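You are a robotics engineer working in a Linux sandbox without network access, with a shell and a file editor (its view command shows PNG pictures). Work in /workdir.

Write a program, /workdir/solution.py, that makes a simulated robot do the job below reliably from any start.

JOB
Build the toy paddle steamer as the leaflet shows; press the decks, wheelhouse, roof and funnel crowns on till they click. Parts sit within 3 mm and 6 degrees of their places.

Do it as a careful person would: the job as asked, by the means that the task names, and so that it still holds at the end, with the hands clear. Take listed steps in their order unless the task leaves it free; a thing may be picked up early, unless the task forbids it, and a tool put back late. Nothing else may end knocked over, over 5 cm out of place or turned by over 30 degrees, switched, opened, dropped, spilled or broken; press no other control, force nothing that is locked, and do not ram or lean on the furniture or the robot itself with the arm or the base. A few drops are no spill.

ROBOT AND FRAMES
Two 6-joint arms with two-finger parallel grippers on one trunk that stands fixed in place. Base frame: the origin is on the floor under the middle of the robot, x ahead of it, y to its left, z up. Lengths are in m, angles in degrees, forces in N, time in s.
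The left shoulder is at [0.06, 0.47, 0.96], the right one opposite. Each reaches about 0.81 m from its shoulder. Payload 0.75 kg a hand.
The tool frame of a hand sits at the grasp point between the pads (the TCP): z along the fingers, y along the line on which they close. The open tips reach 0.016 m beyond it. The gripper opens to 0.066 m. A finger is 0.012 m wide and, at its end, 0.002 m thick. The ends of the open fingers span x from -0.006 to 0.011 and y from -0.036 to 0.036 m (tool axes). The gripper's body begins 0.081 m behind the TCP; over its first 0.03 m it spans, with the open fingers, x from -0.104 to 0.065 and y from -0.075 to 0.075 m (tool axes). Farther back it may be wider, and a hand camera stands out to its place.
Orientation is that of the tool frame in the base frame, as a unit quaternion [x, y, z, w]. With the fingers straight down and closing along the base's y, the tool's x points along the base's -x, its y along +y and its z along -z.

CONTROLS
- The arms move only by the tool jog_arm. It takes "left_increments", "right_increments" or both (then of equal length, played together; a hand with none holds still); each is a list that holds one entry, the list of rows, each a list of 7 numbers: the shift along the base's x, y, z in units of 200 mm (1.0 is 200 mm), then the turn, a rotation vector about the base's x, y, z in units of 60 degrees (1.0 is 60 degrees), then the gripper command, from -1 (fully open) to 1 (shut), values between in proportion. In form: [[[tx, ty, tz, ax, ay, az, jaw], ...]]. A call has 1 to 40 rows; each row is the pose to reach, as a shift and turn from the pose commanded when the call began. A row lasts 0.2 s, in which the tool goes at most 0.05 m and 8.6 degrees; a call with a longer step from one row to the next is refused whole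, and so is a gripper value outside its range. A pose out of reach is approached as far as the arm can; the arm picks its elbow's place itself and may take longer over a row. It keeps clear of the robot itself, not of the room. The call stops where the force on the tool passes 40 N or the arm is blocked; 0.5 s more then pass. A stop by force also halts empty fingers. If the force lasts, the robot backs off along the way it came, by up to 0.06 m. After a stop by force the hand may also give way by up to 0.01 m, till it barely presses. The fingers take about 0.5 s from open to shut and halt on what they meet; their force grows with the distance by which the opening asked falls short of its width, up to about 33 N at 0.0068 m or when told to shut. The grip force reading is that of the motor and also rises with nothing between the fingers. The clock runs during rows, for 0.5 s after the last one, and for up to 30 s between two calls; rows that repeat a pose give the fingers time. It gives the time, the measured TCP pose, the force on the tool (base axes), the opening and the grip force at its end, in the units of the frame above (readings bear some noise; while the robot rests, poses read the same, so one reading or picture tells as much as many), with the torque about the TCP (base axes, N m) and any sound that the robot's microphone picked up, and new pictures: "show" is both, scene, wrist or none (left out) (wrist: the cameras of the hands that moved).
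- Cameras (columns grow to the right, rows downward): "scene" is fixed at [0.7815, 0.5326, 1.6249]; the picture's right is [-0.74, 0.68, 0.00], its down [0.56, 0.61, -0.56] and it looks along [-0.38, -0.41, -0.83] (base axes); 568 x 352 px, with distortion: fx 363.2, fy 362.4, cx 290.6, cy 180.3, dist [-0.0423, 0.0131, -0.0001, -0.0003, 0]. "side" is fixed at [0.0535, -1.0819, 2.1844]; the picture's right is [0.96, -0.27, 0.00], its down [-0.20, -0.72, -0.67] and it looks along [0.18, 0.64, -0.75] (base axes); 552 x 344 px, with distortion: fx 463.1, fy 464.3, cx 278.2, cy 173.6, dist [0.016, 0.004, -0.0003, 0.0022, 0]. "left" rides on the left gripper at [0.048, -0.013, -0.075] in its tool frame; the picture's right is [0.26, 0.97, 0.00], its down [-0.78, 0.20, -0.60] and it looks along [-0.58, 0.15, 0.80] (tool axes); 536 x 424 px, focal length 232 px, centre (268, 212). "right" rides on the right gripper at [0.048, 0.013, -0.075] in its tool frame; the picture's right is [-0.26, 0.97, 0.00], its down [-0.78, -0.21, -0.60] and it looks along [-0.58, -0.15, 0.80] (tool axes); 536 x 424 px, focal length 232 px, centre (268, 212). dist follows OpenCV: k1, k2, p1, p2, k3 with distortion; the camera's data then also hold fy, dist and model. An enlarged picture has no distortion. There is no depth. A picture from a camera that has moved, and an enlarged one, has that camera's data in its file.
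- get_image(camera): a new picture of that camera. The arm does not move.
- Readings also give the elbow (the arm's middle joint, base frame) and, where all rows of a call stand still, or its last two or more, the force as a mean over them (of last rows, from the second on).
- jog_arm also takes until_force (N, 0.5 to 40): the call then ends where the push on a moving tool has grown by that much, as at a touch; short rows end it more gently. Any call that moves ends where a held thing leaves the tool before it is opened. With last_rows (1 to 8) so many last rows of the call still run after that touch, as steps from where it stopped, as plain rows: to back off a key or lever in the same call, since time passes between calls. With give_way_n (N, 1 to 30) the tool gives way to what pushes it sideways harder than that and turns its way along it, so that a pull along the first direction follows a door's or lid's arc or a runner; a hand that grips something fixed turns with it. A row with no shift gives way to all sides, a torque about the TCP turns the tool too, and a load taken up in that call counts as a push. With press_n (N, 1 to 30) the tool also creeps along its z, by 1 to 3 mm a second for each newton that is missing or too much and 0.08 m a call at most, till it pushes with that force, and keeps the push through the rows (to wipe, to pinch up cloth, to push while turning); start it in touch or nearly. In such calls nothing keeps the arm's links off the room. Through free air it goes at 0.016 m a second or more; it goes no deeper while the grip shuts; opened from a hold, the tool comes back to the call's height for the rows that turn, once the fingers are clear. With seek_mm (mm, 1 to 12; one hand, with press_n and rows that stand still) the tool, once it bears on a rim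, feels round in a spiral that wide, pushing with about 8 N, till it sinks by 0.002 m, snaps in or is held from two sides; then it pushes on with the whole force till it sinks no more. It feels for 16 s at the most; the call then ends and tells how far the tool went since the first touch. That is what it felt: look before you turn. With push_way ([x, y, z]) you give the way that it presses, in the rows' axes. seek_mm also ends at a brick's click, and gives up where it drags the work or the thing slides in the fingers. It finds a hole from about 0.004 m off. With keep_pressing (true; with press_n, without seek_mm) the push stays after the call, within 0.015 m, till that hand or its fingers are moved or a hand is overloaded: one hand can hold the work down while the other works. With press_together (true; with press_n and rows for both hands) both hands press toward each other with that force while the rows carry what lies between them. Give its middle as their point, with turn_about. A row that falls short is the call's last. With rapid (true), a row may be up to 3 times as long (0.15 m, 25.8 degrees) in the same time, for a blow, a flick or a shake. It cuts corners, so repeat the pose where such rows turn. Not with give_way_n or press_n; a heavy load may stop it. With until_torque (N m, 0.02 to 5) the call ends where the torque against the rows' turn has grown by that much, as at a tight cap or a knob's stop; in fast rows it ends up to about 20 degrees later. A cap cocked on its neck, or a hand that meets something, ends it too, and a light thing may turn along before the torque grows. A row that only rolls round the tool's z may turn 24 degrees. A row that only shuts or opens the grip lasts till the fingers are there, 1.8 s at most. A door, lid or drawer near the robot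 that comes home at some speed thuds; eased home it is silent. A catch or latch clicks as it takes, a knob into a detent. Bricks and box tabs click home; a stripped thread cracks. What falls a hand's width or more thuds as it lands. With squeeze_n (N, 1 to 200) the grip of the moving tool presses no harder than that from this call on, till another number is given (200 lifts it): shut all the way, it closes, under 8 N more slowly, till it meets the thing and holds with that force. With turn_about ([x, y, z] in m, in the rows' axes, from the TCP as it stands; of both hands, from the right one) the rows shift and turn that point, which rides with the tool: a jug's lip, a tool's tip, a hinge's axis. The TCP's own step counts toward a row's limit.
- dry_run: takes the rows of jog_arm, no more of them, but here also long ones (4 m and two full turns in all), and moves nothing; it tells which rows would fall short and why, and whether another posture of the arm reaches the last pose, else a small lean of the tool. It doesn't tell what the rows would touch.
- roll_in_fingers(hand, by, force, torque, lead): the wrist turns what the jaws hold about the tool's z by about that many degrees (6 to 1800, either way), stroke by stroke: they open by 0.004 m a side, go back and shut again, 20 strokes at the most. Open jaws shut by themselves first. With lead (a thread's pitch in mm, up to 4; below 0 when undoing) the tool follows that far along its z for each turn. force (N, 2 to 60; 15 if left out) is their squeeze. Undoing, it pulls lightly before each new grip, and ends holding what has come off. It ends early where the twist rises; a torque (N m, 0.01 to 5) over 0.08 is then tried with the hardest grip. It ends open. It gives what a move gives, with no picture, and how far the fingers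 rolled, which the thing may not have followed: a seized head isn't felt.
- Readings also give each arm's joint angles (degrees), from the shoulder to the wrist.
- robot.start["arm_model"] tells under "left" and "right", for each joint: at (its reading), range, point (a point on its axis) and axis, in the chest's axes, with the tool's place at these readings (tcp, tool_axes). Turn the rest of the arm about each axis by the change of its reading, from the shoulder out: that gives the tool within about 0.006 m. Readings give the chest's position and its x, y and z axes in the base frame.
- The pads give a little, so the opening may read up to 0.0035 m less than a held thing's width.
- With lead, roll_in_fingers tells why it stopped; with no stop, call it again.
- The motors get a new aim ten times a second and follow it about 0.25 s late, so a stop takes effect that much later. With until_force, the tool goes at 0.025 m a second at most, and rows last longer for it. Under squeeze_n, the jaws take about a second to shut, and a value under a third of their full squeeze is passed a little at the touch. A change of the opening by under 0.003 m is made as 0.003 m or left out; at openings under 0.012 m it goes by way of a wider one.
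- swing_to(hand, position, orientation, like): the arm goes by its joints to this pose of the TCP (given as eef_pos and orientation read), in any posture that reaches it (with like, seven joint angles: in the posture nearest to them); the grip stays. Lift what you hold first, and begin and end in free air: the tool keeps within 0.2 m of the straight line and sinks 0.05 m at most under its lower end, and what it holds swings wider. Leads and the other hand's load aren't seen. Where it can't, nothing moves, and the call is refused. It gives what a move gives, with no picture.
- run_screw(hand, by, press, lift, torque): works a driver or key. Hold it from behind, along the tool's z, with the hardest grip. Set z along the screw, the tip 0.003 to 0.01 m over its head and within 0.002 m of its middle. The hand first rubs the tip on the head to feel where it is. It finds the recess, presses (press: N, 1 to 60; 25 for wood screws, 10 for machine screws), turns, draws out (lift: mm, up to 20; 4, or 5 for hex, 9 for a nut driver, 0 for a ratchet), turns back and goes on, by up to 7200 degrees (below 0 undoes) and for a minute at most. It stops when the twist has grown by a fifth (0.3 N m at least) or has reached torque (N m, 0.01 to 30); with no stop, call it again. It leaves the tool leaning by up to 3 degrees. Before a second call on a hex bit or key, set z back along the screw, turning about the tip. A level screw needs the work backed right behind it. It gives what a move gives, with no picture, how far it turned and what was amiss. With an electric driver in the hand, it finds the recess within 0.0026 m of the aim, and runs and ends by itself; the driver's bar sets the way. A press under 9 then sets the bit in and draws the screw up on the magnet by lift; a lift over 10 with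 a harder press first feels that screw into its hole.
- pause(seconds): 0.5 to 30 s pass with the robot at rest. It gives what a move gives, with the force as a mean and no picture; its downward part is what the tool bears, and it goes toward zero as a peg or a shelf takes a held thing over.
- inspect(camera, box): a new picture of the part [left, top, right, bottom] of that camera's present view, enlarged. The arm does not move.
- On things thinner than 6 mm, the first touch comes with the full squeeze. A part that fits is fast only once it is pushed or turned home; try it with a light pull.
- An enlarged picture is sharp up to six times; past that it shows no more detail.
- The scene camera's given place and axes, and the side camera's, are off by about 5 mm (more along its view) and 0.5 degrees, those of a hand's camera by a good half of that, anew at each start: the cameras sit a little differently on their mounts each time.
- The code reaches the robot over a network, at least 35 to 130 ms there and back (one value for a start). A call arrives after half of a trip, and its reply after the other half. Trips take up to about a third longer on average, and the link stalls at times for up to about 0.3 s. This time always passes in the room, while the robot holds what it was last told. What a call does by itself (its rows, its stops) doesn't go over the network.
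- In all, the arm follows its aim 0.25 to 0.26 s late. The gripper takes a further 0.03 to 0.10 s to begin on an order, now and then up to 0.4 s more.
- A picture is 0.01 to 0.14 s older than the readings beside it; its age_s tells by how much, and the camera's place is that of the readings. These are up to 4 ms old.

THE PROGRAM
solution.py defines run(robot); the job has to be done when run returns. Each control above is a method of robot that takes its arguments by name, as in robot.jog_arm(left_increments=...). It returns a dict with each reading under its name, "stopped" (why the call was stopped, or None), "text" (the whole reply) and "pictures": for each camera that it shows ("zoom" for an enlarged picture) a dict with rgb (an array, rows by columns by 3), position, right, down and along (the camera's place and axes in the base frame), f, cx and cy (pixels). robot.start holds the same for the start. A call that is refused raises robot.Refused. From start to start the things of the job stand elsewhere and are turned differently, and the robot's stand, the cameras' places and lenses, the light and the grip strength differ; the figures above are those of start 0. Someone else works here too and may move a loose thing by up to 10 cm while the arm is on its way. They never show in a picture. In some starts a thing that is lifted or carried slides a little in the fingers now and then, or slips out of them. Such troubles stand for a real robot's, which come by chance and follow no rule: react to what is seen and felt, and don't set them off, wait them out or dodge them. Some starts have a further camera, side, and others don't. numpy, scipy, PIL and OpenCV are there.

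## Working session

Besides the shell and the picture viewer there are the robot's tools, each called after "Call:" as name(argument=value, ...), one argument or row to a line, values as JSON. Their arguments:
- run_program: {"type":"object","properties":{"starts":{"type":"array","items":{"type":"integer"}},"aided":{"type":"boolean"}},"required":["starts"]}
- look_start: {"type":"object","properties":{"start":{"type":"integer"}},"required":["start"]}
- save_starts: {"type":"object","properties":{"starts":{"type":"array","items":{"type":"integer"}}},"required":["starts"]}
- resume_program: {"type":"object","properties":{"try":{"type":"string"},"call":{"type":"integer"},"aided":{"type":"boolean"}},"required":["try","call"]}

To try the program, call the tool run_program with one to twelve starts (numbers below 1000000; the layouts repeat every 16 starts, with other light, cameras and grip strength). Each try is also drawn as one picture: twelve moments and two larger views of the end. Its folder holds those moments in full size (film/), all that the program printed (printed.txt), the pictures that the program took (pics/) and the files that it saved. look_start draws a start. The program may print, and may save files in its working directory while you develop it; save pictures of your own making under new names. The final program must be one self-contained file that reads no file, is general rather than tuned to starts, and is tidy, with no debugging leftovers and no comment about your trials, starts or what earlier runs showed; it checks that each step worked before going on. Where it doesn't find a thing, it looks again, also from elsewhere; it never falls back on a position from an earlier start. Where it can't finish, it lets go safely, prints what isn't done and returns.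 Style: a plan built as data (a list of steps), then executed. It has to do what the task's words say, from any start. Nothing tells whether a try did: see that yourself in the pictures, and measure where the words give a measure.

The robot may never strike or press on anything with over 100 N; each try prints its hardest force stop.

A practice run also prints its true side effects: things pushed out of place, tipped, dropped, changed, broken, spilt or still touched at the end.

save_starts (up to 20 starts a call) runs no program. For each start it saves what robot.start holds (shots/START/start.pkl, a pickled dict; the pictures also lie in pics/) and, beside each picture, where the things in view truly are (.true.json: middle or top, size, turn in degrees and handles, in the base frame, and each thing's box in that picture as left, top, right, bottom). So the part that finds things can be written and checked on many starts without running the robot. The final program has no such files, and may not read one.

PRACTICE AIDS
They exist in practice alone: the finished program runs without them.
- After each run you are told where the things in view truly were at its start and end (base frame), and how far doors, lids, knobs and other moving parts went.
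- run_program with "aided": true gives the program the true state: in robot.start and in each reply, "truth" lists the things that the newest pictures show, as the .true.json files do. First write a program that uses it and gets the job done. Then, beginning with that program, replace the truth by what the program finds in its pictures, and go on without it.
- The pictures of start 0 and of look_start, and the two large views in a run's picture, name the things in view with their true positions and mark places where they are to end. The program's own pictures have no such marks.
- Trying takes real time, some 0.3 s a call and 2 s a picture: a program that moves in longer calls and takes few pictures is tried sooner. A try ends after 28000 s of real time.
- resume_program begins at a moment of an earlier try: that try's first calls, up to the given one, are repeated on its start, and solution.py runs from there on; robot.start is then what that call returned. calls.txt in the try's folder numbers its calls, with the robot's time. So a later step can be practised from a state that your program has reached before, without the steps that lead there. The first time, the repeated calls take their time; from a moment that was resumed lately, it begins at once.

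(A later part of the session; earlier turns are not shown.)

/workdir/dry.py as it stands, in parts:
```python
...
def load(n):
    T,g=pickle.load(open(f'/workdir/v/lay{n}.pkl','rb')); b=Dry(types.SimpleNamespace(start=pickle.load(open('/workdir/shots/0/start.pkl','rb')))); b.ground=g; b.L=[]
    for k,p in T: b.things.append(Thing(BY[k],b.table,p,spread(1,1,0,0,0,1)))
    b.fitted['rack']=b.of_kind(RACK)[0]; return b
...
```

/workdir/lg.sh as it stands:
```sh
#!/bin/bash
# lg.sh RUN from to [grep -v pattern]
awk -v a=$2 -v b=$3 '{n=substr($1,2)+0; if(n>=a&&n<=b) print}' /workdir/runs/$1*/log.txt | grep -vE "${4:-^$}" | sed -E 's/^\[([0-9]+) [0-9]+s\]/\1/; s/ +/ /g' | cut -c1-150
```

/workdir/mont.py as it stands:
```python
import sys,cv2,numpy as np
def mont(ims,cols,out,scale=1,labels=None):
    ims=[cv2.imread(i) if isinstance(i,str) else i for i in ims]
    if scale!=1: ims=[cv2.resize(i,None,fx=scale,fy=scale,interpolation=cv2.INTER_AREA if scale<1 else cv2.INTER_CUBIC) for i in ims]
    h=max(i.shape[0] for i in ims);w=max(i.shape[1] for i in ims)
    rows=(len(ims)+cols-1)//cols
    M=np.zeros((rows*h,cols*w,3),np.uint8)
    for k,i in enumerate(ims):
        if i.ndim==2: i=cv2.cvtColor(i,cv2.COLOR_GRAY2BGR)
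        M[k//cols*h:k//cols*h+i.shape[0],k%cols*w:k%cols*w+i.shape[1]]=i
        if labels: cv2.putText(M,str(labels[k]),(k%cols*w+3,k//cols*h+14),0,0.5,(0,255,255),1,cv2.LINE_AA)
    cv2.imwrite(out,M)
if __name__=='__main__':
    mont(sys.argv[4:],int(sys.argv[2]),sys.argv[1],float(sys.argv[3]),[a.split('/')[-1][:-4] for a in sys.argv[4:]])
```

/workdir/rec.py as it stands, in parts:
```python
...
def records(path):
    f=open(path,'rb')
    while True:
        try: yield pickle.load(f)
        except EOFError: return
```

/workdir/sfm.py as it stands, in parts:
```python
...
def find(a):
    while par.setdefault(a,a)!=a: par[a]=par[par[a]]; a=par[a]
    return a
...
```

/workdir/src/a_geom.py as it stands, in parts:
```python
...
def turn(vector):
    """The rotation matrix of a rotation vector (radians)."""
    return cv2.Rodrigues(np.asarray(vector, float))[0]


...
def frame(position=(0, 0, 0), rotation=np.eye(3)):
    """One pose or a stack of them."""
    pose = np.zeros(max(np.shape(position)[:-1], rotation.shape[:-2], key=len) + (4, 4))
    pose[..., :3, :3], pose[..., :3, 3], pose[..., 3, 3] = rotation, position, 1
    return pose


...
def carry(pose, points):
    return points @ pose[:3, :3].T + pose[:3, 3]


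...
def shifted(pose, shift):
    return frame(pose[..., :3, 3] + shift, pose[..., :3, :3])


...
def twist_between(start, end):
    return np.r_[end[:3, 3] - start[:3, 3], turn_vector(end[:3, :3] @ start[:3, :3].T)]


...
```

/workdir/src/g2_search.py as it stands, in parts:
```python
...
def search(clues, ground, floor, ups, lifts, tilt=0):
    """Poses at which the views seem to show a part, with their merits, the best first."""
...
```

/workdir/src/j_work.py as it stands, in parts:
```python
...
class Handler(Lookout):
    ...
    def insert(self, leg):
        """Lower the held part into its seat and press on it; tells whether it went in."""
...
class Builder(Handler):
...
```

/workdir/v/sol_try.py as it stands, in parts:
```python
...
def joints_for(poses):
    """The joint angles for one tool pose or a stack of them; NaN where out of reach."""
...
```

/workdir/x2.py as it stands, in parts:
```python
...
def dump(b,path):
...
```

Call:
resume_program(
  try="059_start132",
  call=769,
)

```text
start 132: the program ran to its end; ended at 1177 s after 263 calls; force stops 0; side effects: none; picture: runs/060_start132/film.png
truly, at the start (base frame, m): boat hull middle [0.482, 0.016, 0.755], turned -100.0 degrees; ballast bar middle [0.332, 0.173, 0.738], turned -124.0 degrees; clockwork motor middle [0.335, 0.368, 0.741], turned -32.0 degrees; paddle wheel middle [0.34, 0.015, 0.755], turned -98.0 degrees; deck pillar middle [0.309, 0.286, 0.751], turned 171.0 degrees; deck pillar middle [0.423, 0.161, 0.751], turned -148.0 degrees; deck pillar middle [0.342, 0.114, 0.751], turned 26.0 degrees; deck pillar middle [0.37, 0.07, 0.751], turned -110.0 degrees; boat funnel middle [0.503, -0.165, 0.753], turned 164.0 degrees; boat funnel middle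 [0.449, -0.174, 0.753], turned 77.0 degrees; boat saloon middle [0.394, 0.422, 0.744], turned 172.0 degrees; boat mast middle [0.471, 0.345, 0.782], turned -94.0 degrees; boat flag middle [0.62, 0.285, 0.738], turned 93.0 degrees; life ring middle [0.463, 0.215, 0.76], turned -94.0 degrees; main deck middle [0.556, 0.26, 0.74], turned -99.0 degrees; funnel crown middle [0.269, -0.325, 0.738], turned -143.0 degrees
truly, at the end (base frame, m): boat hull middle [0.356, -0.007, 0.755], turned -148.0 degrees; ballast bar middle [0.329, -0.023, 0.742], turned 32.0 degrees; clockwork motor middle [0.404, 0.023, 0.745], turned 32.0 degrees; paddle wheel middle [0.461, 0.059, 0.759], turned 32.0 degrees; deck pillar middle [0.305, -0.016, 0.78], turned -18.0 degrees; deck pillar middle [0.405, 0.046, 0.78], turned 127.0 degrees; deck pillar middle [0.425, 0.014, 0.78], turned 1.0 degrees; deck pillar middle [0.325, -0.048, 0.78], turned -168.0 degrees; boat funnel middle [0.367, 0.0, 0.822], turned -170.0 degrees; boat funnel middle [0.396, 0.018, 0.822], turned 42.0 degrees; boat saloon middle [0.365, -0.001, 0.78], turned -148.0 degrees; boat mast middle [0.278, -0.055, 0.8], turned -56.0 degrees; boat flag middle [0.335, 0.143, 0.735], turned -79.0 degrees; life ring middle [0.256, -0.068, 0.771], turned -129.0 degrees; main deck middle [0.361, -0.004, 0.768], turned -148.0 degrees; funnel crown middle [0.367, 0.0, 0.844], turned 98.0 degrees
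Stopped: dev limit. Not done: flag.
```

```bash
cd /workdir && ./lg.sh 060_start132 769 1100 adopt | cut -c1-170 | head -90
```

```text
769 LEG flag -> table left cost 64.2 tilt 35/1 skew 0 pinch [-0. 0. 9.] spare [ 6. 16.] [0.62 0.29] [0.34 0.13] real 12 cpu 13 rss 260
771 look flag 1.00 d1.0/1.1
772 approach 17 2 [-3.3 -1.1 2.4] 
773 approach 17 0.7 [-1.4 -0.2 -0. ] 
774 look flag 0.96 d0.7/0.6
775 approach 11 2 [-1.3 -0.6 2.5] 
776 approach 0 2 [-1.8 0. 2.3] 
777 approach 0 0.7 [0.2 0. 0.8] 
778 look flag 0.93 d0.5/0.2
779 grip 17.5 18.0
781 look flag 0.95 d0.4/2.1
781 inhand [ 0.4 -0.2 -0.5 1.7 -0.2 -1.1]
783 approach 11 2 [-0.3 -0.1 2.2] 
784 look flag 0.99 d0.1/0.5
785 approach 5 2 [-0.3 -0.6 2.6] 
786 approach 5 0.7 [-0.3 0.1 0.2] 
787 look flag 0.99 d0.1/0.2
788 approach 2 2 [ 0.4 -0.8 2.3] 
788 mouth [ 0.4 -0.8 3.8]
789 down 0.0 [-0.8 0.6 -0.2] F [-1.5, 2.1, 1.5] 
792 look flag 0.99 d0.9/0.3
792 PLACED table flag [-0.5 0.4 0. ] [-0. 0.3 0. ]
792 LEG flag -> table right cost 38.9 tilt 42/50 skew 0 pinch [ 1. -3. 9.] spare [10. 16.] [0.33 0.12] [ 0.42 -0.19] real 68 cpu 18 rss 292
795 look flag 0.98 d0.8/0.1
796 approach 11 2 [-0.1 -8.9 65.2] 
797 approach 11 0.7 [ 0.6 -8.1 65.6] TOUCH
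797 MISHAP the hand cannot get to its place
818 hunt []
818 LEG flag -> table right cost 41.8 tilt 42/50 skew 0 pinch [ 1. -3. 9.] spare [10. 16.] [0.33 0.12] [ 0.4 -0.17] real 103 cpu 23 rss 312
820 look flag 0.96 d0.2/0.1
821 approach 11 2 [ 2.9 -4.2 62. ] 
822 approach 11 0.7 [ 3.6 -2.6 63.1] 
823 approach 11 0 [ 4.9 -4.2 61.6] 
824 approach 11 0 [ 5.5 -5.6 60.4] 
825 approach 11 0 [ 5.9 -7.1 59. ] 
826 approach 11 0 [ 6.4 -9. 58.7] 
827 approach 11 0 [ 6.6 -10.3 58.4] 
827 MISHAP the hand cannot get to its place
848 hunt []
848 LEG flag -> table right cost 42.2 tilt 42/50 skew 0 pinch [ 1. -3. 9.] spare [10. 16.] [0.33 0.12] [ 0.4 -0.17] real 139 cpu 28 rss 312
850 look flag 0.98 d0.3/0.1
851 approach 11 2 [ 1.7 -4.8 63.9] 
852 approach 11 0.7 [ 1.9 -5.3 63.7] 
853 approach 11 0 [ 2.2 -4.3 64.3] 
854 approach 11 0 [ 2.1 -3.8 63.3] TOUCH
854 MISHAP the hand cannot get to its place
875 hunt []
875 LEG flag -> table left cost 44.6 tilt 42/50 skew 0 pinch [ 1. -3. 9.] spare [10. 16.] [0.33 0.12] [0.33 0.14] real 173 cpu 34 rss 312
878 look flag 1.00 d0.1/0.0
879 approach 11 2 [-8. 52.5 50.7] 
880 approach 11 0.7 [-8. 52.5 50.7] 
881 approach 11 0 [-8.1 52.7 50.6] 
882 approach 11 0 [-8.1 52.7 50.6] 
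883 approach 11 0 [-8.7 53.6 50.6] 
884 approach 11 0 [-9. 54.1 50.4] 
885 approach 11 0 [-10.1 56.5 50.9] 
885 MISHAP the hand cannot get to its place
906 hunt []
906 LEG flag -> table right cost 58.9 tilt 42/50 skew 0 pinch [ 1. -3. 9.] spare [10. 16.] [0.33 0.12] [ 0.4 -0.17] real 210 cpu 39 rss 312
908 look flag 0.98 d0.2/0.0
909 approach 11 2 [ 4.8 -7.1 60.4] 
910 approach 11 0.7 [ 5.1 -6.6 61.2] 
911 approach 11 0 [ 5.5 -6.8 60.7] 
912 approach 11 0 [ 6.4 -8.4 58.9] 
913 approach 11 0 [ 6.6 -10.2 57.8] 
914 approach 11 0 [ 7.1 -11.5 57.2] 
915 approach 11 0 [ 7.3 -13. 57.3] 
915 MISHAP the hand cannot get to its place
936 hunt []
936 LEG flag -> table right cost 44.6 tilt 42/50 skew 0 pinch [ 1. -3. 9.] spare [10. 16.] [0.33 0.12] [ 0.41 -0.17] real 247 cpu 44 rss 312
938 look flag 0.99 d0.2/0.0
939 approach 11 2 [ 4.7 -5.4 61.6] 
940 approach 11 0.7 [ 4.9 -5.6 61.2] 
941 approach 11 0 [ 5.1 -5.3 61.2] 
942 approach 11 0 [ 5.6 -5.5 60.8] 
943 approach 11 0 [ 6. -7.1 59.1] 
944 approach 11 0 [ 6.5 -9.1 58.1] 
945 approach 11 0 [ 6.8 -11.2 57.4] 
945 MISHAP the hand cannot get to its place
966 hunt []
966 LEG flag -> table left cost 43.9 tilt 42/50 skew 0 pinch [ 1. -3. 9.] spare [10. 16.] [0.33 0.12] [0.34 0.11] real 282 cpu 49 rss 312
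969 look 
969 MISHAP the flag is not where it was
990 hunt []
990 LEG flag -> table right cost 43.6 tilt 43/50 skew 0 pinch [ 1. -3. 9.] spare [10. 16.] [0.33 0.12] [ 0.4 -0.17] real 316 cpu 57 rss 340
993 look flag 0.99 d0.7/0.3
994 approach 11 2 [ 4.1 -4.3 65. ] 
995 approach 11 0.7 [ 4.6 -4.4 64.4] 
996 approach 11 0 [ 4.9 -4.5 64.1] 
997 approach 11 0 [ 5.6 -5.7 63.2] 
```

```bash
cd /workdir && cat src/f_arm.py; python - <<'EOF'
from reg import *
for i,(name,kw,out) in enumerate(records('runs/060_start132/rec.pkl')):
    if name=='jog_arm' and (23<=i<=28 or 106<=i<=111): print(i+769,name,{k:(np.round(v[0][-1],2).tolist(),len(v[0])) if 'incr' in k else v for k,v in kw.items()},out['stopped'],out['text'][:420].replace('\n',' | '))
EOF
```

```text
from e_belief import *


# ---------------------------------------------------------------- driving an arm

STIFFNESS = np.array([43, 265, 227, 78, 37, 10.4])              # of the joints, N m per radian
PLAY = np.array([0.27, 0.74, 0.39, 0.05, 0.08, 0.26]) * DEG     # how far a joint trails its command
JITTER = np.array([0.06, 0.14, 0.18, 0.13, 0.2, 0.3]) * DEG     # and how much that scatters
PINCH = np.array([3.1, 0, 15.5]) * MM                           # where the fingertips hold, in the tool
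WIDEST = 66 * MM
STEADY = dict(give_way_n=30)                                    # the arm tracks small steps best this way


@functools.cache
def finger_pair(gap):
    """The fingers in the tool's frame, this many millimetres apart."""
    tip = (17.2, -1.9, 8.2, 0.06, 1.66), (-40, -21.9, 19.3, 5.5, 27.2)
    root = (-39.9, -22, 23, 5.5, 27), (-48, -26, 28, 6.3, 28), (-57, -27, 29, 7, 28), (-82, -21, 22, 7.5, 28)
    return Shape(*[
        Solid('black', Loft([[(x, sign * (y + gap / 2), z) for x, y in ((x0, y0), (x1, y0), (x1, y1), (x0, y1))]
                             for z, x0, x1, y0, y1 in levels]), exact=levels is tip)
        for levels in (tip, root) for sign in (1, -1)])


def sag(angles):
    """How far its own weight turns each joint from its command."""
    upper = LINKS[1, 0] * math.cos(angles[1]) + LINKS[1, 2] * math.sin(angles[1])
    fore = LINKS[2, 0] * math.cos(angles[1] + angles[2])
    torque = -2.5 * forward(angles)[1][2] + (0, 15 * upper + 4.5 * fore, 4.5 * fore, 0, 0, 0)
    return torque / STIFFNESS


def stride(twists):
    """How long a move counts as: by its shift or, if that tells more, by its turn."""
    return np.maximum(length(twists[..., :3]), 0.3 * length(twists[..., 3:]))


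class Mishap(Exception):
    """Something did not go as planned; the step may be tried again."""


class Arm:
    def __init__(self, robot, belief, side):
        self.robot, self.side = robot, side
        self.shoulder = Node(belief, None, frame(SHOULDERS[side]), spread(7, 4, 4, 0.4, 0.4, 0))
        self.linkage = Linkage(belief, self.shoulder)
        self.tool = Node(belief, self.linkage, at(), spread(0, 0, 0, 0, 0, 0))
        self.read(robot.start)
        mount = inverse(self.reading) @ camera_pose(robot.start['pictures'][side])
        self.camera = Node(belief, self.tool, mount, spread(2.5, 2.5, 3, 0.2, 0.2, 0.2))
        self.mountings = []
        self.command = self.angles - sag(self.angles)
        self.gap = WIDEST
        self.load = None
        self.sounds = []

    def read(self, reply):
        self.reply, self.opening = reply, reply[f'{self.side}_opening']
        self.touching = reply[f'{self.side}_contact_force'][2] > 6.5
        rotation = Rotation.from_quat(reply[f'{self.side}_orientation']).as_matrix()
        self.locate(frame(reply[f'{self.side}_eef_pos'], rotation))

    def read_picture(self, picture):
        """The arm may have settled since its last reading; a picture's camera pose tells where."""
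        self.mountings.append(twist_between(self.camera.base, inverse(self.reading) @ camera_pose(picture)))
        self.locate(camera_pose(picture) @ inverse(nudged(self.camera.base, np.median(self.mountings, 0))))

    def locate(self, reading):
        self.reading, self.angles = reading, joints_for(shifted(reading, -SHOULDERS[self.side]))
        self.suppose(self.angles)

    def suppose(self, angles):
        """Set the arm's model to these joint readings."""
        travel = length(angles - self.linkage.angles)
        if travel:
            self.tool.fade(min(travel / (20 * DEG), 1), spread(0.3, 0.3, 0.3, 0.1, 0.1, 0.1))
            self.tool.loosen(spread(0.1, 0.1, 0.1, 0.04, 0.04, 0.04))
            self.linkage.angles = angles

    def angles_for(self, poses):
        """The joint readings at which the tool truly has these poses."""
        return joints_for(inverse(self.shoulder.pose) @ poses) - self.linkage.offsets

    def pose_at(self, angles):
        return self.shoulder.pose @ forward(angles + self.linkage.offsets)[0]

    @property
    def fingers(self):
        return finger_pair(round(self.opening / MM * 2) / 2)

    @property
    def clicked(self):
        """Whether more joints were heard to snap home than to pop open."""
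        return len(self.sounds) > 2 * self.sounds.count('pop')

    def send(self, commands, **options):
        """Command the joints through these angles, one row each."""
        steps = []
        for before, after in zip([self.command] + commands, commands):
            count = 1 + int(stride(twist_between(forward(before)[0], forward(after)[0])) / (43 * MM))
            steps += list(np.linspace(before, after, count + 1)[1:])
        for first in range(0, len(steps), 40):
            origin, rows = forward(self.command)[0], []
            for command in steps[first:first + 40]:
                twist = twist_between(origin, forward(command)[0])
                rows.append([*twist[:3] / 0.2, *twist[3:] / (60 * DEG), 1 - 2 * self.gap / WIDEST])
            try:
                self.read(self.robot.jog_arm(**{f'{self.side}_increments': [np.array(rows).tolist()]}, **options))
            except self.robot.Refused as refusal:
                raise Mishap(str(refusal)) from refusal
            self.command = steps[first:first + 40][-1]
            self.sounds += re.findall('snap|click|pop', str(self.reply.get('heard')))
            if self.reply['stopped']:
                self.command = self.angles - sag(self.angles) / 2
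                raise Mishap(self.reply['stopped'])

    def follow(self, path, speed=0.16, free=True, **options):
        """Take the joints along a path of angles, allowing for their sag and play.

        Where a move through free air ends tells how far the supposed command has drifted.
        """
        path = np.array([self.angles, *path])
        if np.isnan(path).any():
            raise Mishap('a place is out of reach')
        poses = [forward(angles)[0] for angles in path]
        twists = np.array([twist_between(*pair) for pair in zip(poses, poses[1:])])
        rows = np.r_[0, np.cumsum(stride(twists)) / (0.2 * speed)]
        count = math.ceil(rows[-1] + 0.5)
        times = np.minimum(np.arange(1, count + 1) / (count - 0.5), 1) * rows[-1]
        commands, before = [], self.angles
        lean = np.clip((self.command - self.angles + sag(self.angles)) / PLAY, -0.99, 0.99)
        for angles in np.stack([np.interp(times, rows, column) for column in path.T], 1):
            moving = abs(angles - before) > JITTER / 2
            lean, before = np.where(moving, np.sign(angles - before), lean), np.where(moving, angles, before)
            commands.append(angles - sag(angles) + lean * PLAY)
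        self.send(commands + commands[-1:], **options)
        if free:
            lead = self.command - self.angles + sag(self.angles)
            expected = np.where(abs(lean) == 1, lean * PLAY, lead.clip(-PLAY, PLAY))
            self.command = self.command - (lead - expected) * (0.8 if count > 4 else 0.5)

    def slide(self, pose, speed=0.1, free=True):
        """Take the tool straight to a pose."""
        start = self.pose_at(self.angles)
        twist = twist_between(start, pose @ inverse(self.tool.local))
        count = 1 + int(stride(twist) / (8 * MM))
        self.follow([self.angles_for(nudged(start, twist * (k + 1) / count)) for k in range(count)],
                    speed, free, **STEADY)

    def grip(self, gap, **options):
        self.gap = gap
        self.send([self.command], **STEADY, **options)

    def press(self, force):
        """Bear down at the fingertips with this force; the robot may cut it short."""
        rates = in_axes(self.shoulder.pose[:3, :3]) @ self.linkage.solved()[1]
        torque = -force * (lever(self.tool.pose[:3, :3] @ PINCH) @ rates)[2]
        goal = self.angles - sag(self.angles) + torque / STIFFNESS
        with contextlib.suppress(Mishap):
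            self.send(list(np.linspace(self.command, goal, 4)[1:]))
793 jog_arm {'left_increments': ([-0.24, 1.4, 1.07, 0.11, 0.05, -1.9, -0.03], 22)} None t: 882.1 | left_eef_pos: [0.2911, 0.4032, 1.0] | left_orientation: [0.128, 0.991, 0.021, -0.01] | left_contact_force: [0.3, -0.5, -2.3] | left_moment: [0.03, -0.03, 0.07] | left_opening: 0.0334 | left_grasp_force: 0.0 | left_joint angles: [17.8, -20.1, 0.0, 122.1, -2.1, 79.6, 3.4] | left_elbow: [0.015, 0.484, 1.262] | right_eef_pos: [0.2983, -0.3994, 0.9976] | right_orientation: [-0.099, 0.995, 0.004, 0.005] | right_contact_force: [1.0, 0
794 jog_arm {'right_increments': ([0.15, 2.62, -1.04, -0.9, -0.63, 2.61, 0.31], 32)} None t: 888.8 | left_eef_pos: [0.2912, 0.4033, 1.0002] | left_orientation: [0.128, 0.991, 0.021, -0.01] | left_contact_force: [0.3, -0.2, -1.5] | left_moment: [0.02, -0.04, 0.07] | left_opening: 0.0334 | left_grasp_force: 0.1 | left_joint angles: [17.8, -20.1, 0.0, 122.1, -2.1, 79.6, 3.4] | left_elbow: [0.015, 0.484, 1.262] | right_eef_pos: [0.3267, 0.1122, 0.8233] | right_orientation: [0.93, -0.007, 0.323, -0.174] | right_contact_force: [-1.2
796 jog_arm {'right_increments': ([0.0, 0.05, -0.27, -0.01, 0.0, 0.02, 0.31], 5), 'give_way_n': 30} None t: 889.8 | left_eef_pos: [0.2912, 0.4033, 1.0002] | left_orientation: [0.128, 0.991, 0.021, -0.01] | left_contact_force: [-0.6, -0.5, -1.5] | left_moment: [0.0, -0.02, 0.04] | left_opening: 0.0334 | left_grasp_force: 0.0 | left_joint angles: [17.8, -20.1, 0.0, 122.1, -2.1, 79.6, 3.4] | left_elbow: [0.015, 0.484, 1.262] | right_eef_pos: [0.3265, 0.1138, 0.8232] | right_orientation: [0.93, -0.004, 0.322, -0.176] | right_contact_force: [0.0,
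797 jog_arm {'right_increments': ([-0.0, 0.02, -0.16, -0.01, 0.0, 0.01, 0.31], 5), 'give_way_n': 30} None t: 890.8 | left_eef_pos: [0.2912, 0.4033, 1.0002] | left_orientation: [0.128, 0.991, 0.021, -0.01] | left_contact_force: [-0.6, -0.7, -1.9] | left_moment: [0.02, -0.05, 0.02] | left_opening: 0.0334 | left_grasp_force: 0.0 | left_joint angles: [17.8, -20.1, 0.0, 122.1, -2.1, 79.6, 3.4] | left_elbow: [0.015, 0.484, 1.262] | right_eef_pos: [0.3271, 0.1146, 0.8236] | right_orientation: [0.929, -0.003, 0.323, -0.178] | right_contact_force: [0.
876 jog_arm {'right_increments': ([-0.71, -1.75, 0.27, -0.08, 0.24, -0.0, -1.0], 14)} None t: 980.8 | left_eef_pos: [0.2913, 0.4033, 1.0004] | left_orientation: [0.128, 0.991, 0.02, -0.01] | left_contact_force: [-0.5, -0.4, -1.5] | left_moment: [0.01, -0.06, 0.01] | left_opening: 0.0334 | left_grasp_force: 0.1 | left_joint angles: [17.8, -20.1, 0.0, 122.1, -2.1, 79.6, 3.4] | left_elbow: [0.015, 0.484, 1.262] | right_eef_pos: [0.2955, -0.396, 0.9993] | right_orientation: [-0.097, 0.995, 0.003, 0.003] | right_contact_force: [1.6,
877 jog_arm {'left_increments': ([0.19, -1.48, -1.07, 1.0, 0.34, -2.48, 0.31], 29)} None t: 986.3 | left_eef_pos: [0.3252, 0.1719, 0.8153] | left_orientation: [0.914, 0.208, 0.318, -0.142] | left_contact_force: [-0.8, 3.0, 4.6] | left_moment: [-0.33, 0.56, -0.1] | left_opening: 0.0224 | left_grasp_force: 0.1 | left_joint angles: [66.8, 30.9, 0.0, 106.2, -45.3, 63.3, -58.9] | left_elbow: [0.141, 0.281, 1.1872] | left hand out of reach, approached as far as the arm can: row 24 (row 24: the arm would meet the robot's body; s
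879 jog_arm {'left_increments': ([0.02, -0.21, -0.21, 0.12, 0.02, -0.25, 0.31], 7), 'give_way_n': 30} None t: 987.2 | left_eef_pos: [0.3253, 0.1717, 0.8152] | left_orientation: [0.914, 0.208, 0.318, -0.142] | left_contact_force: [-0.7, 4.4, 4.5] | left_moment: [-0.31, 0.51, -0.14] | left_opening: 0.0224 | left_grasp_force: 0.0 | left_joint angles: [66.8, 31.0, 0.0, 106.2, -45.3, 63.3, -59.0] | left_elbow: [0.1409, 0.281, 1.1861] | left hand out of reach, approached as far as the arm can: row 1 (row 1: the arm would meet the robot's body; s
880 jog_arm {'left_increments': ([0.02, -0.21, -0.2, 0.12, 0.01, -0.24, 0.31], 7), 'give_way_n': 30} None t: 988.0 | left_eef_pos: [0.3253, 0.1717, 0.8152] | left_orientation: [0.914, 0.208, 0.318, -0.142] | left_contact_force: [0.0, 3.5, 4.2] | left_moment: [-0.33, 0.53, -0.12] | left_opening: 0.0224 | left_grasp_force: 0.1 | left_joint angles: [66.8, 31.0, 0.0, 106.2, -45.3, 63.3, -59.0] | left_elbow: [0.1409, 0.281, 1.1861] | left hand out of reach, approached as far as the arm can: row 1 (row 1: the arm would meet the robot's body; sh
```

```bash
cd /workdir && python - <<'EOF'
from reg import *
for i,(name,kw,out) in enumerate(records('runs/060_start132/rec.pkl')):
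    if name=='jog_arm' and i+769 in (794,796,821,877): print(i+769,out['text'][out['text'].find('right_contact' if i+769<877 else 'left hand out'):][:700].replace('\n',' | '))
EOF
grep -l "robot's body" runs/*/calls.txt | head; ls *.py | tr '\n' ' '
```

```text
794 right_contact_force: [-1.2, -4.3, 3.9] | right_moment: [-0.14, 0.52, 0.15] | right_opening: 0.0224 | right_grasp_force: 0.0 | right_joint angles: [74.2, 50.8, 0.0, 65.7, -48.0, 41.6, -74.1] | right_elbow: [0.133, -0.21, 1.1029] | right hand out of reach, approached as far as the arm can: row 30 (row 30: the arm would meet the robot's body; short by 0.023 m and 1.0 degrees) | right joints allow a turn about the tool's z of: [250.0, 0.0] | chest position: [-0.0001, 0.0001, 0.9599] | chest axes: [[1.0, 0.0, 0.0], [0.0, 1.0, 0.0], [0.0, 0.0, 1.0]]
796 right_contact_force: [0.0, -6.7, 5.6] | right_moment: [-0.24, 0.84, 0.4] | right_opening: 0.0224 | right_grasp_force: 0.0 | right_joint angles: [74.2, 51.0, 0.0, 65.5, -48.0, 41.3, -74.4] | right_elbow: [0.1339, -0.2099, 1.1032] | right hand out of reach, approached as far as the arm can: row 1 (row 1: the arm would meet the robot's body; short by 0.008 m and 0.0 degrees) | right joints allow a turn about the tool's z of: [250.0, 0.0] | chest position: [-0.0001, 0.0001, 0.9599] | chest axes: [[1.0, 0.0, 0.0], [0.0, 1.0, 0.0], [0.0, 0.0, 1.0]]
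821 right_contact_force: [-0.7, -4.3, 6.2] | right_moment: [-0.23, 0.75, 0.16] | right_opening: 0.0224 | right_grasp_force: 0.0 | right_joint angles: [73.8, 52.2, 0.0, 63.3, -46.2, 41.4, -76.2] | right_elbow: [0.1361, -0.207, 1.097] | right hand out of reach, approached as far as the arm can: row 1 (row 1: the arm would meet the robot's body; short by 0.008 m and 0.0 degrees) | right joints allow a turn about the tool's z of: [250.0, 0.0] | chest position: [-0.0001, 0.0001, 0.9599] | chest axes: [[1.0, 0.0, 0.0], [0.0, 1.0, 0.0], [0.0, 0.0, 1.0]]
877 left hand out of reach, approached as far as the arm can: row 24 (row 24: the arm would meet the robot's body; short by 0.01 m and 4.0 degrees) | right_eef_pos: [0.2951, -0.3963, 0.9995] | right_orientation: [-0.097, 0.995, 0.003, 0.003] | right_contact_force: [1.9, 1.8, -0.2] | right_moment: [-0.05, -0.01, -0.02] | right_opening: 0.0661 | right_grasp_force: 0.1 | right_joint angles: [17.2, -20.4, 0.0, 122.5, 0.3, 77.5, 5.8] | right_elbow: [0.0141, -0.4842, 1.262] | left joints allow a turn about the tool's z of: [110.0, -230.0] | chest position: [-0.0001, 0.0001, 0.9599] | chest axes: [[1.0, 0.0, 0.0], [0.0, 1.0, 0.0], [0.0, 0.0, 1.0]]
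ba.py build.py cal.py col.py det.py det2.py dev.py diag.py diag2.py dry.py e1.py ed.py foot.py heard.py hunts.py ims.py lab.py lay.py lst.py mklay.py mont.py ortho.py ov.py pl.py plot.py pshapes.py rec.py reg.py sfm.py show.py solution.py stitch.py sv.py t1.py t10.py t11.py t12.py t13.py t14.py t15.py t16.py t17.py t18.py t19.py t2.py t20.py t21.py t22.py t23.py t24.py t25.py t26.py t27.py t28.py t29.py t3.py t30.py t31.py t32.py t33.py t34.py t35.py t36.py t37.py t38.py t39.py t4.py t5.py t50.py t51.py t52.py t53.py t54.py t55.py t56.py t57.py t58.py t59.py t6.py t60.py t61.py t62.py t63.py t64.py t65.py t66.py t67.py t68.py t69.py t7.py t8.py t9.py tp.py tx.py txt.py wm.py x1.py x2.py 
```

```bash
cd /workdir && cat > t1.py <<'EOF'
from reg import *
rows=[]
for d in sorted(glob.glob('runs/*/rec.pkl')):
    if int(d[5:8])<30: continue
    try:
      for i,(name,kw,out) in enumerate(records(d)):
        if name=='jog_arm':
            side='right' if 'right_increments' in kw else 'left'
            T=frame(out[side+'_eef_pos'],Rotation.from_quat(out[side+'_orientation']).as_matrix())
            m=re.search(r'\(row \d+: ([^;]*);',out['text'])
            rows.append((d[5:-8],i,side,T,m[1] if m else '',out[side+'_elbow']))
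    except Exception as e: print(d,e)
pickle.dump(rows,open('v/poses.pkl','wb'))
import collections
print(collections.Counter((r[0],r[4]) for r in rows if r[4]),len(rows))
EOF
time python t1.py
```

```text
Counter({('060_start132', "the arm would meet the robot's body"): 57, ('033_start33', "the arm would meet the robot's body"): 15, ('038_start41', "the arm would meet the robot's body"): 6}) 40785
real	0m15.349s
user	0m1.787s
sys	0m2.308s
```

```bash
cd /workdir && cat > solution.py <<'EOF'
import sys; sys.path.insert(0,'/workdir'); sys.path.insert(0,'/workdir/src')
from j_work import *
import pickle,time
def run(robot):
    b=Builder(robot); R=np.random.default_rng(1); out=[]; t0=time.time()
    while len(out)<400 and time.time()-t0<500:
        arm=b.arms[R.integers(2)]; s=np.sign(SHOULDERS[arm.side][1])
        rot=turn(turn(Z*R.uniform(0,6.28))@X*R.uniform(0,55)*DEG)@turn(Z*R.uniform(0,6.28))@turn(Y*math.pi)
        y,z=s*R.uniform(-.2,.6),R.uniform(.745,.87)
        P=np.array([frame((x,y,z),rot) for x in np.linspace(.435,.2,40)])
        A=joints_for(shifted(P,-SHOULDERS[arm.side])); ok=((A>LOWEST)&(A<HIGHEST)).all(1)
        if ok.sum()<15 or not ok[25:].any(): continue
        P=P[ok]; rows=[[*(tw:=twist_between(arm.reading,p))[:3]/.2,*tw[3:]/(60*DEG),0] for p in P]
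        try: r=robot.dry_run(**{arm.side+'_increments':[np.array(rows).tolist()]})
        except robot.Refused as e: print(e); continue
        out.append((arm.side,P,r['text']))
    pickle.dump(out,open('/workdir/v/probe.pkl','wb')); pickle.dump(out,open('probe.pkl','wb')); print(len(out))
EOF
```

```text
(no output)
```

Call:
resume_program(
  try="059_start132",
  call=1,
)

```text
start 132: the program crashed; ended at 3 s after 0 calls; force stops 0; side effects: none; picture: runs/061_start132/film.png
truly, at the start (base frame, m): boat hull middle [0.482, 0.016, 0.755], turned -100.0 degrees; ballast bar middle [0.332, 0.173, 0.738], turned -124.0 degrees; clockwork motor middle [0.335, 0.368, 0.741], turned -32.0 degrees; paddle wheel middle [0.34, 0.015, 0.755], turned -98.0 degrees; deck pillar middle [0.309, 0.286, 0.751], turned 171.0 degrees; deck pillar middle [0.423, 0.161, 0.751], turned -148.0 degrees; deck pillar middle [0.342, 0.114, 0.751], turned 26.0 degrees; deck pillar middle [0.37, 0.07, 0.751], turned -110.0 degrees; boat funnel middle [0.503, -0.165, 0.753], turned 164.0 degrees; boat funnel middle [0.449, -0.174, 0.753], turned 77.0 degrees; boat saloon middle [0.394, 0.422, 0.744], turned 172.0 degrees; boat mast middle [0.471, 0.345, 0.782], turned -94.0 degrees; boat flag middle [0.62, 0.285, 0.738], turned 93.0 degrees; life ring middle [0.463, 0.215, 0.76], turned -94.0 degrees; main deck middle [0.556, 0.26, 0.74], turned -99.0 degrees; funnel crown middle [0.269, -0.325, 0.738], turned -143.0 degrees
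truly, at the end (base frame, m): boat hull middle [0.482, 0.016, 0.755], turned -100.0 degrees; ballast bar middle [0.332, 0.173, 0.738], turned -124.0 degrees; clockwork motor middle [0.335, 0.368, 0.741], turned -32.0 degrees; paddle wheel middle [0.34, 0.015, 0.755], turned -98.0 degrees; deck pillar middle [0.309, 0.286, 0.751], turned 171.0 degrees; deck pillar middle [0.423, 0.161, 0.751], turned -148.0 degrees; deck pillar middle [0.342, 0.114, 0.751], turned 26.0 degrees; deck pillar middle [0.37, 0.07, 0.751], turned -110.0 degrees; boat funnel middle [0.503, -0.165, 0.753], turned 164.0 degrees; boat funnel middle [0.449, -0.174, 0.753], turned 77.0 degrees; boat saloon middle [0.394, 0.422, 0.744], turned 172.0 degrees; boat mast middle [0.471, 0.345, 0.782], turned -94.0 degrees; boat flag middle [0.62, 0.285, 0.738], turned 93.0 degrees; life ring middle [0.463, 0.215, 0.76], turned -94.0 degrees; main deck middle [0.556, 0.26, 0.74], turned -99.0 degrees; funnel crown middle [0.269, -0.325, 0.738], turned -143.0 degrees
Traceback (most recent call last):
  File "solution.py", line 5, in run
    b=Builder(robot); R=np.random.default_rng(1); out=[]; t0=time.time()
  File "/workdir/src/j_work.py", line 266, in __init__
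    super().__init__(robot)
    ~~~~~~~~~~~~~~~~^^^^^^^
  File "/workdir/src/i_look.py", line 28, in __init__
    super().__init__(robot)
    ~~~~~~~~~~~~~~~~^^^^^^^
  File "/workdir/src/g_bench.py", line 87, in __init__
    self.arms = [Arm(robot, self.belief, side) for side in SHOULDERS]
                 ~~~^^^^^^^^^^^^^^^^^^^^^^^^^^
  File "/workdir/src/f_arm.py", line 49, in __init__
    mount = inverse(self.reading) @ camera_pose(robot.start['pictures'][side])
                                                ~~~~~~~~~~~~~~~~~~~~~~~^^^^^^
KeyError: 'left'
```

```bash
cd /workdir && sed -i 's/b=Builder(robot);/import types; b=types.SimpleNamespace(arms=[types.SimpleNamespace(side=s,reading=frame(robot.start[s+"_eef_pos"],Rotation.from_quat(robot.start[s+"_orientation"]).as_matrix())) for s in SHOULDERS]);/' solution.py
```

```text
(no output)
```

Call:
resume_program(
  try="059_start132",
  call=0,
)

```text
refused: call: 1 to 892 in that try
```

Call:
resume_program(
  try="059_start132",
  call=1,
)

```text
start 132: the program ran to its end; ended at 27 s after 400 calls; force stops 0; side effects: none; picture: runs/062_start132/film.png
truly, at the start (base frame, m): boat hull middle [0.482, 0.016, 0.755], turned -100.0 degrees; ballast bar middle [0.332, 0.173, 0.738], turned -124.0 degrees; clockwork motor middle [0.335, 0.368, 0.741], turned -32.0 degrees; paddle wheel middle [0.34, 0.015, 0.755], turned -98.0 degrees; deck pillar middle [0.309, 0.286, 0.751], turned 171.0 degrees; deck pillar middle [0.423, 0.161, 0.751], turned -148.0 degrees; deck pillar middle [0.342, 0.114, 0.751], turned 26.0 degrees; deck pillar middle [0.37, 0.07, 0.751], turned -110.0 degrees; boat funnel middle [0.503, -0.165, 0.753], turned 164.0 degrees; boat funnel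 middle [0.449, -0.174, 0.753], turned 77.0 degrees; boat saloon middle [0.394, 0.422, 0.744], turned 172.0 degrees; boat mast middle [0.471, 0.345, 0.782], turned -94.0 degrees; boat flag middle [0.62, 0.285, 0.738], turned 93.0 degrees; life ring middle [0.463, 0.215, 0.76], turned -94.0 degrees; main deck middle [0.556, 0.26, 0.74], turned -99.0 degrees; funnel crown middle [0.269, -0.325, 0.738], turned -143.0 degrees
truly, at the end (base frame, m): boat hull middle [0.482, 0.016, 0.755], turned -100.0 degrees; ballast bar middle [0.332, 0.173, 0.738], turned -124.0 degrees; clockwork motor middle [0.335, 0.368, 0.741], turned -32.0 degrees; paddle wheel middle [0.34, 0.015, 0.755], turned -98.0 degrees; deck pillar middle [0.309, 0.286, 0.751], turned 171.0 degrees; deck pillar middle [0.423, 0.161, 0.751], turned -148.0 degrees; deck pillar middle [0.342, 0.114, 0.751], turned 26.0 degrees; deck pillar middle [0.37, 0.07, 0.751], turned -110.0 degrees; boat funnel middle [0.503, -0.165, 0.753], turned 164.0 degrees; boat funnel middle [0.449, -0.174, 0.753], turned 77.0 degrees; boat saloon middle [0.394, 0.422, 0.744], turned 172.0 degrees; boat mast middle [0.471, 0.345, 0.782], turned -94.0 degrees; boat flag middle [0.62, 0.285, 0.738], turned 93.0 degrees; life ring middle [0.463, 0.215, 0.76], turned -94.0 degrees; main deck middle [0.556, 0.26, 0.74], turned -99.0 degrees; funnel crown middle [0.269, -0.325, 0.738], turned -143.0 degrees
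400
```

```bash
cd /workdir && python - <<'EOF'
import pickle,re,collections
o=pickle.load(open('v/probe.pkl','rb'))
for s,P,t in o[:10]: print(s,len(P),t[:500])
print(collections.Counter(m for s,P,t in o for m in set(re.findall(r'row \d+: ([^;]*);',t))))
EOF
```

```text
left 40 left hand would fall short: row 38, 39, 40 (row 38: the arm would meet the robot's body; short by 0.008 m and 0.0 degrees; no clear posture reaches the last pose from here)
right 29 right hand would fall short: row 28, 29 (row 28: the arm would meet the robot's body; short by 0.007 m and 0.0 degrees; no clear posture reaches the last pose from here)
right 40 right hand would fall short: row 36, 37, 38, 39, 40 (row 36: the arm would meet the robot's body; short by 0.007 m and 0.0 degrees; no clear posture reaches the last pose from here)
left 40 left hand would fall short: row 31, 32, 33, 34, 35, 36, 37, 38, 39, 40 (row 31: the arm would meet the robot's body; short by 0.009 m and 0.0 degrees; no clear posture reaches the last pose from here)
left 22 left hand would fall short: row 19, 20, 21, 22 (row 19: joint 4 at its end (1 is at the shoulder); short by 0.069 m and 1.0 degrees; no clear posture reaches the last pose from here)
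right 40 right hand would fall short: row 36, 37, 38, 39, 40 (row 36: the arm would meet the robot's body; short by 0.007 m and 0.0 degrees; no clear posture reaches the last pose from here)
left 40 left hand would fall short: row 39, 40 (row 39: the arm would meet the robot's body; short by 0.007 m and 0.0 degrees; no clear posture reaches the last pose from here; it does with the tool turned by [0.0, 13.0, -7.0] degrees about the base axes)
right 32 right hand would fall short: row 25, 26, 27, 28, 29, 30, 31, 32 (row 25: the arm would meet the robot's body; short by 0.006 m and 0.0 degrees; no clear posture reaches the last pose from here)
left 40 left hand would fall short: row 28, 29, 30, 31, 32, 33, 34, 35, 36, 37, 38, 39, 40 (row 28: the arm would meet the robot's body; short by 0.007 m and 0.0 degrees; no clear posture reaches the last pose from here)
left 40 left hand would fall short: row 34, 35, 36, 37, 38, 39, 40 (row 34: the arm would meet the robot's body; short by 0.005 m and 0.0 degrees; no clear posture reaches the last pose from here)
Counter({"the arm would meet the robot's body": 253, 'joint 6 at its end (1 is at the shoulder)': 47, "the arm can't take that pose from this posture": 3, 'joint 4 at its end (1 is at the shoulder)': 1})
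```

```bash
cd /workdir && cat > t1.py <<'EOF'
from reg import *
import matplotlib
EOF
cat > t1.py <<'EOF'
from reg import *
o=pickle.load(open('v/probe.pkl','rb')); hit=[];free=[]
for s,P,t in o:
    m=re.search(r'\(row (\d+): ([^;]*);',t)
    if m and 'body' in m[2]:
        k=int(m[1])-1
        if k: hit.append((s,P[k])); free.append((s,P[k-1]))
    elif not m: free.append((s,P[-1]))
    else:
        k=int(m[1])-1; 
        if 'joint 6' in m[2] and len(hit)<60 or 'joint 6' not in m[2]: print(s,k,m[2],(joints_for(shifted(P[k],-SHOULDERS[s]))/DEG).round())
C=HAND_BODY[HAND_CORNERS]
im=np.full((700,1300,3),255,np.uint8)
for L,col in ((free,(0,160,0)),(hit,(0,0,255))):
    for s,T in L:
        p=carry(T,C); q=p[p[:,0].argmin()]
        cv2.circle(im,(int(650+q[1]*1000),int(700-q[0]*3000)),3,col,-1)
for x in (.05,.1,.15,.2): cv2.line(im,(0,int(700-x*3000)),(1300,int(700-x*3000)),(200,200,200)); cv2.putText(im,str(x),(0,int(700-x*3000)),0,.5,(0,0,0))
for y in np.arange(-6,7)/10: cv2.putText(im,str(y),(int(650+y*1000),690),0,.5,(0,0,0))
for f,i,s,T,why,el in pickle.load(open('v/poses.pkl','rb')):
    p=carry(T,C); q=p[p[:,0].argmin()]
    cv2.circle(im,(int(650+q[1]*1000),int(700-q[0]*3000)),3 if why else 1,(255,0,255) if why else (255,150,0),-1)
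cv2.imwrite('v/a.png',im); pickle.dump((hit,free),open('v/hf.pkl','wb'))
EOF
python t1.py
```

```text
left 18 joint 4 at its end (1 is at the shoulder) [-66.  17.  73. 164.  51. 116.]
left 0 joint 6 at its end (1 is at the shoulder) [-50.  43.  -3.  22.  37. 132.]
left 0 joint 6 at its end (1 is at the shoulder) [-45.  45. -20.   1.  64. 153.]
right 0 joint 6 at its end (1 is at the shoulder) [  64.   59.  -53.    1.   76. -120.]
left 0 joint 6 at its end (1 is at the shoulder) [-50.  62. -52.  14. 114. 153.]
right 0 joint 6 at its end (1 is at the shoulder) [  50.   65.  -49.   48.   67. -154.]
right 0 joint 6 at its end (1 is at the shoulder) [  24.   15.   46.  -89.   48. -164.]
left 0 the arm can't take that pose from this posture [-47.  15.  41. 146.  19. 140.]
left 0 the arm can't take that pose from this posture [  16.    8.   53. -109.   39.  -70.]
right 0 the arm can't take that pose from this posture [-33.  25.  45. 109.  36. 127.]
```

View /workdir/v/a.png

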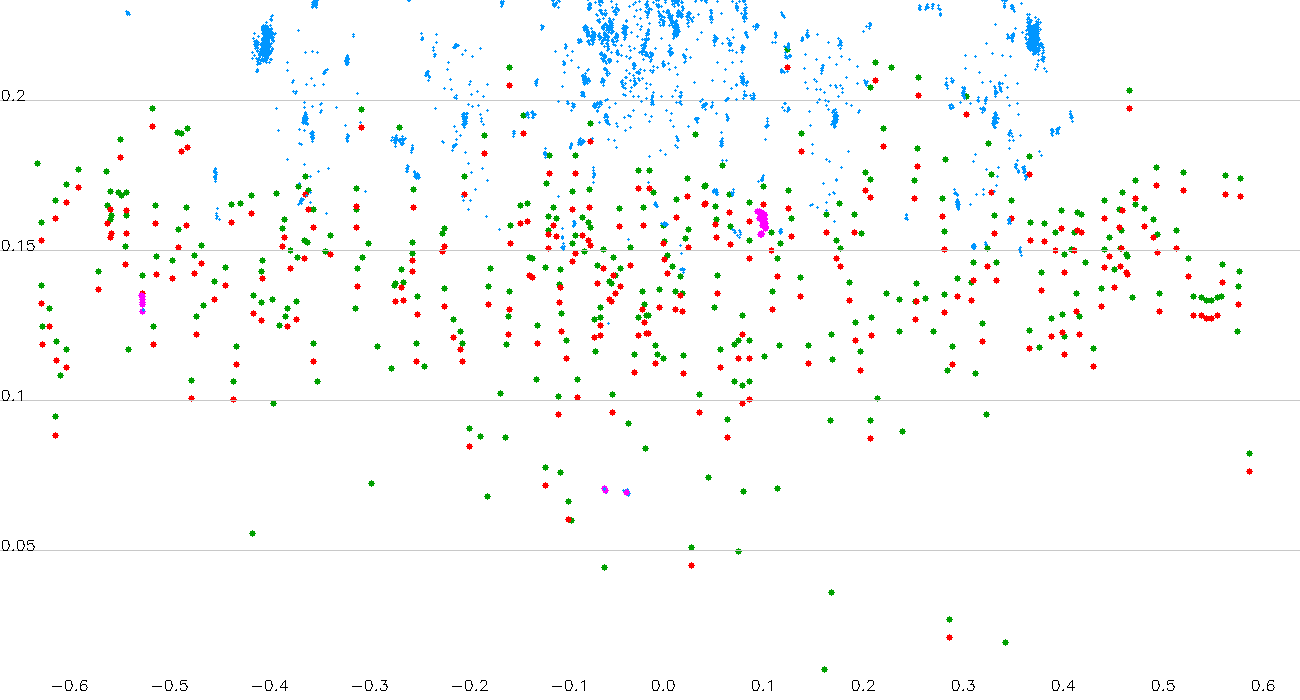

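```bash
cd /workdir && cat > t2.py <<'EOF'
from reg import *
hit,free=pickle.load(open('v/hf.pkl','rb'))
ims=[]
for d in (0,.06,.11,.2):
  for ax in (1,2):
    im=np.full((400,700,3),255,np.uint8)
    for s,T in hit:
        q=carry(T,-Z*d); sg=np.sign(SHOULDERS[s][1])
        u=int(200+q[1]*sg*700) if ax==1 else int((q[2]-.72)*1800)
        cv2.circle(im,(u,int(440-q[0]*1100)),3,(0,0,255) if q[1]*sg>.33 else (255,0,0) if q[1]*sg>.15 else (0,150,0),-1)
    for x in (.1,.2,.3): cv2.line(im,(0,int(440-x*1100)),(700,int(440-x*1100)),(200,200,200)); cv2.putText(im,str(x),(0,int(440-x*1100)),0,.5,(0,0,0))
    for v in (np.arange(-2,7)/10 if ax==1 else (.8,.9,1.)): cv2.putText(im,str(v),(int(200+v*700) if ax==1 else int((v-.72)*1800),395),0,.5,(0,0,0))
    cv2.putText(im,f'd={d} {"xyz"[ax]}',(300,20),0,.6,(0,0,0)); ims.append(im)
from mont import mont; mont(ims,2,'v/a.png')
EOF
python t2.py
```

```text
(no output)
```

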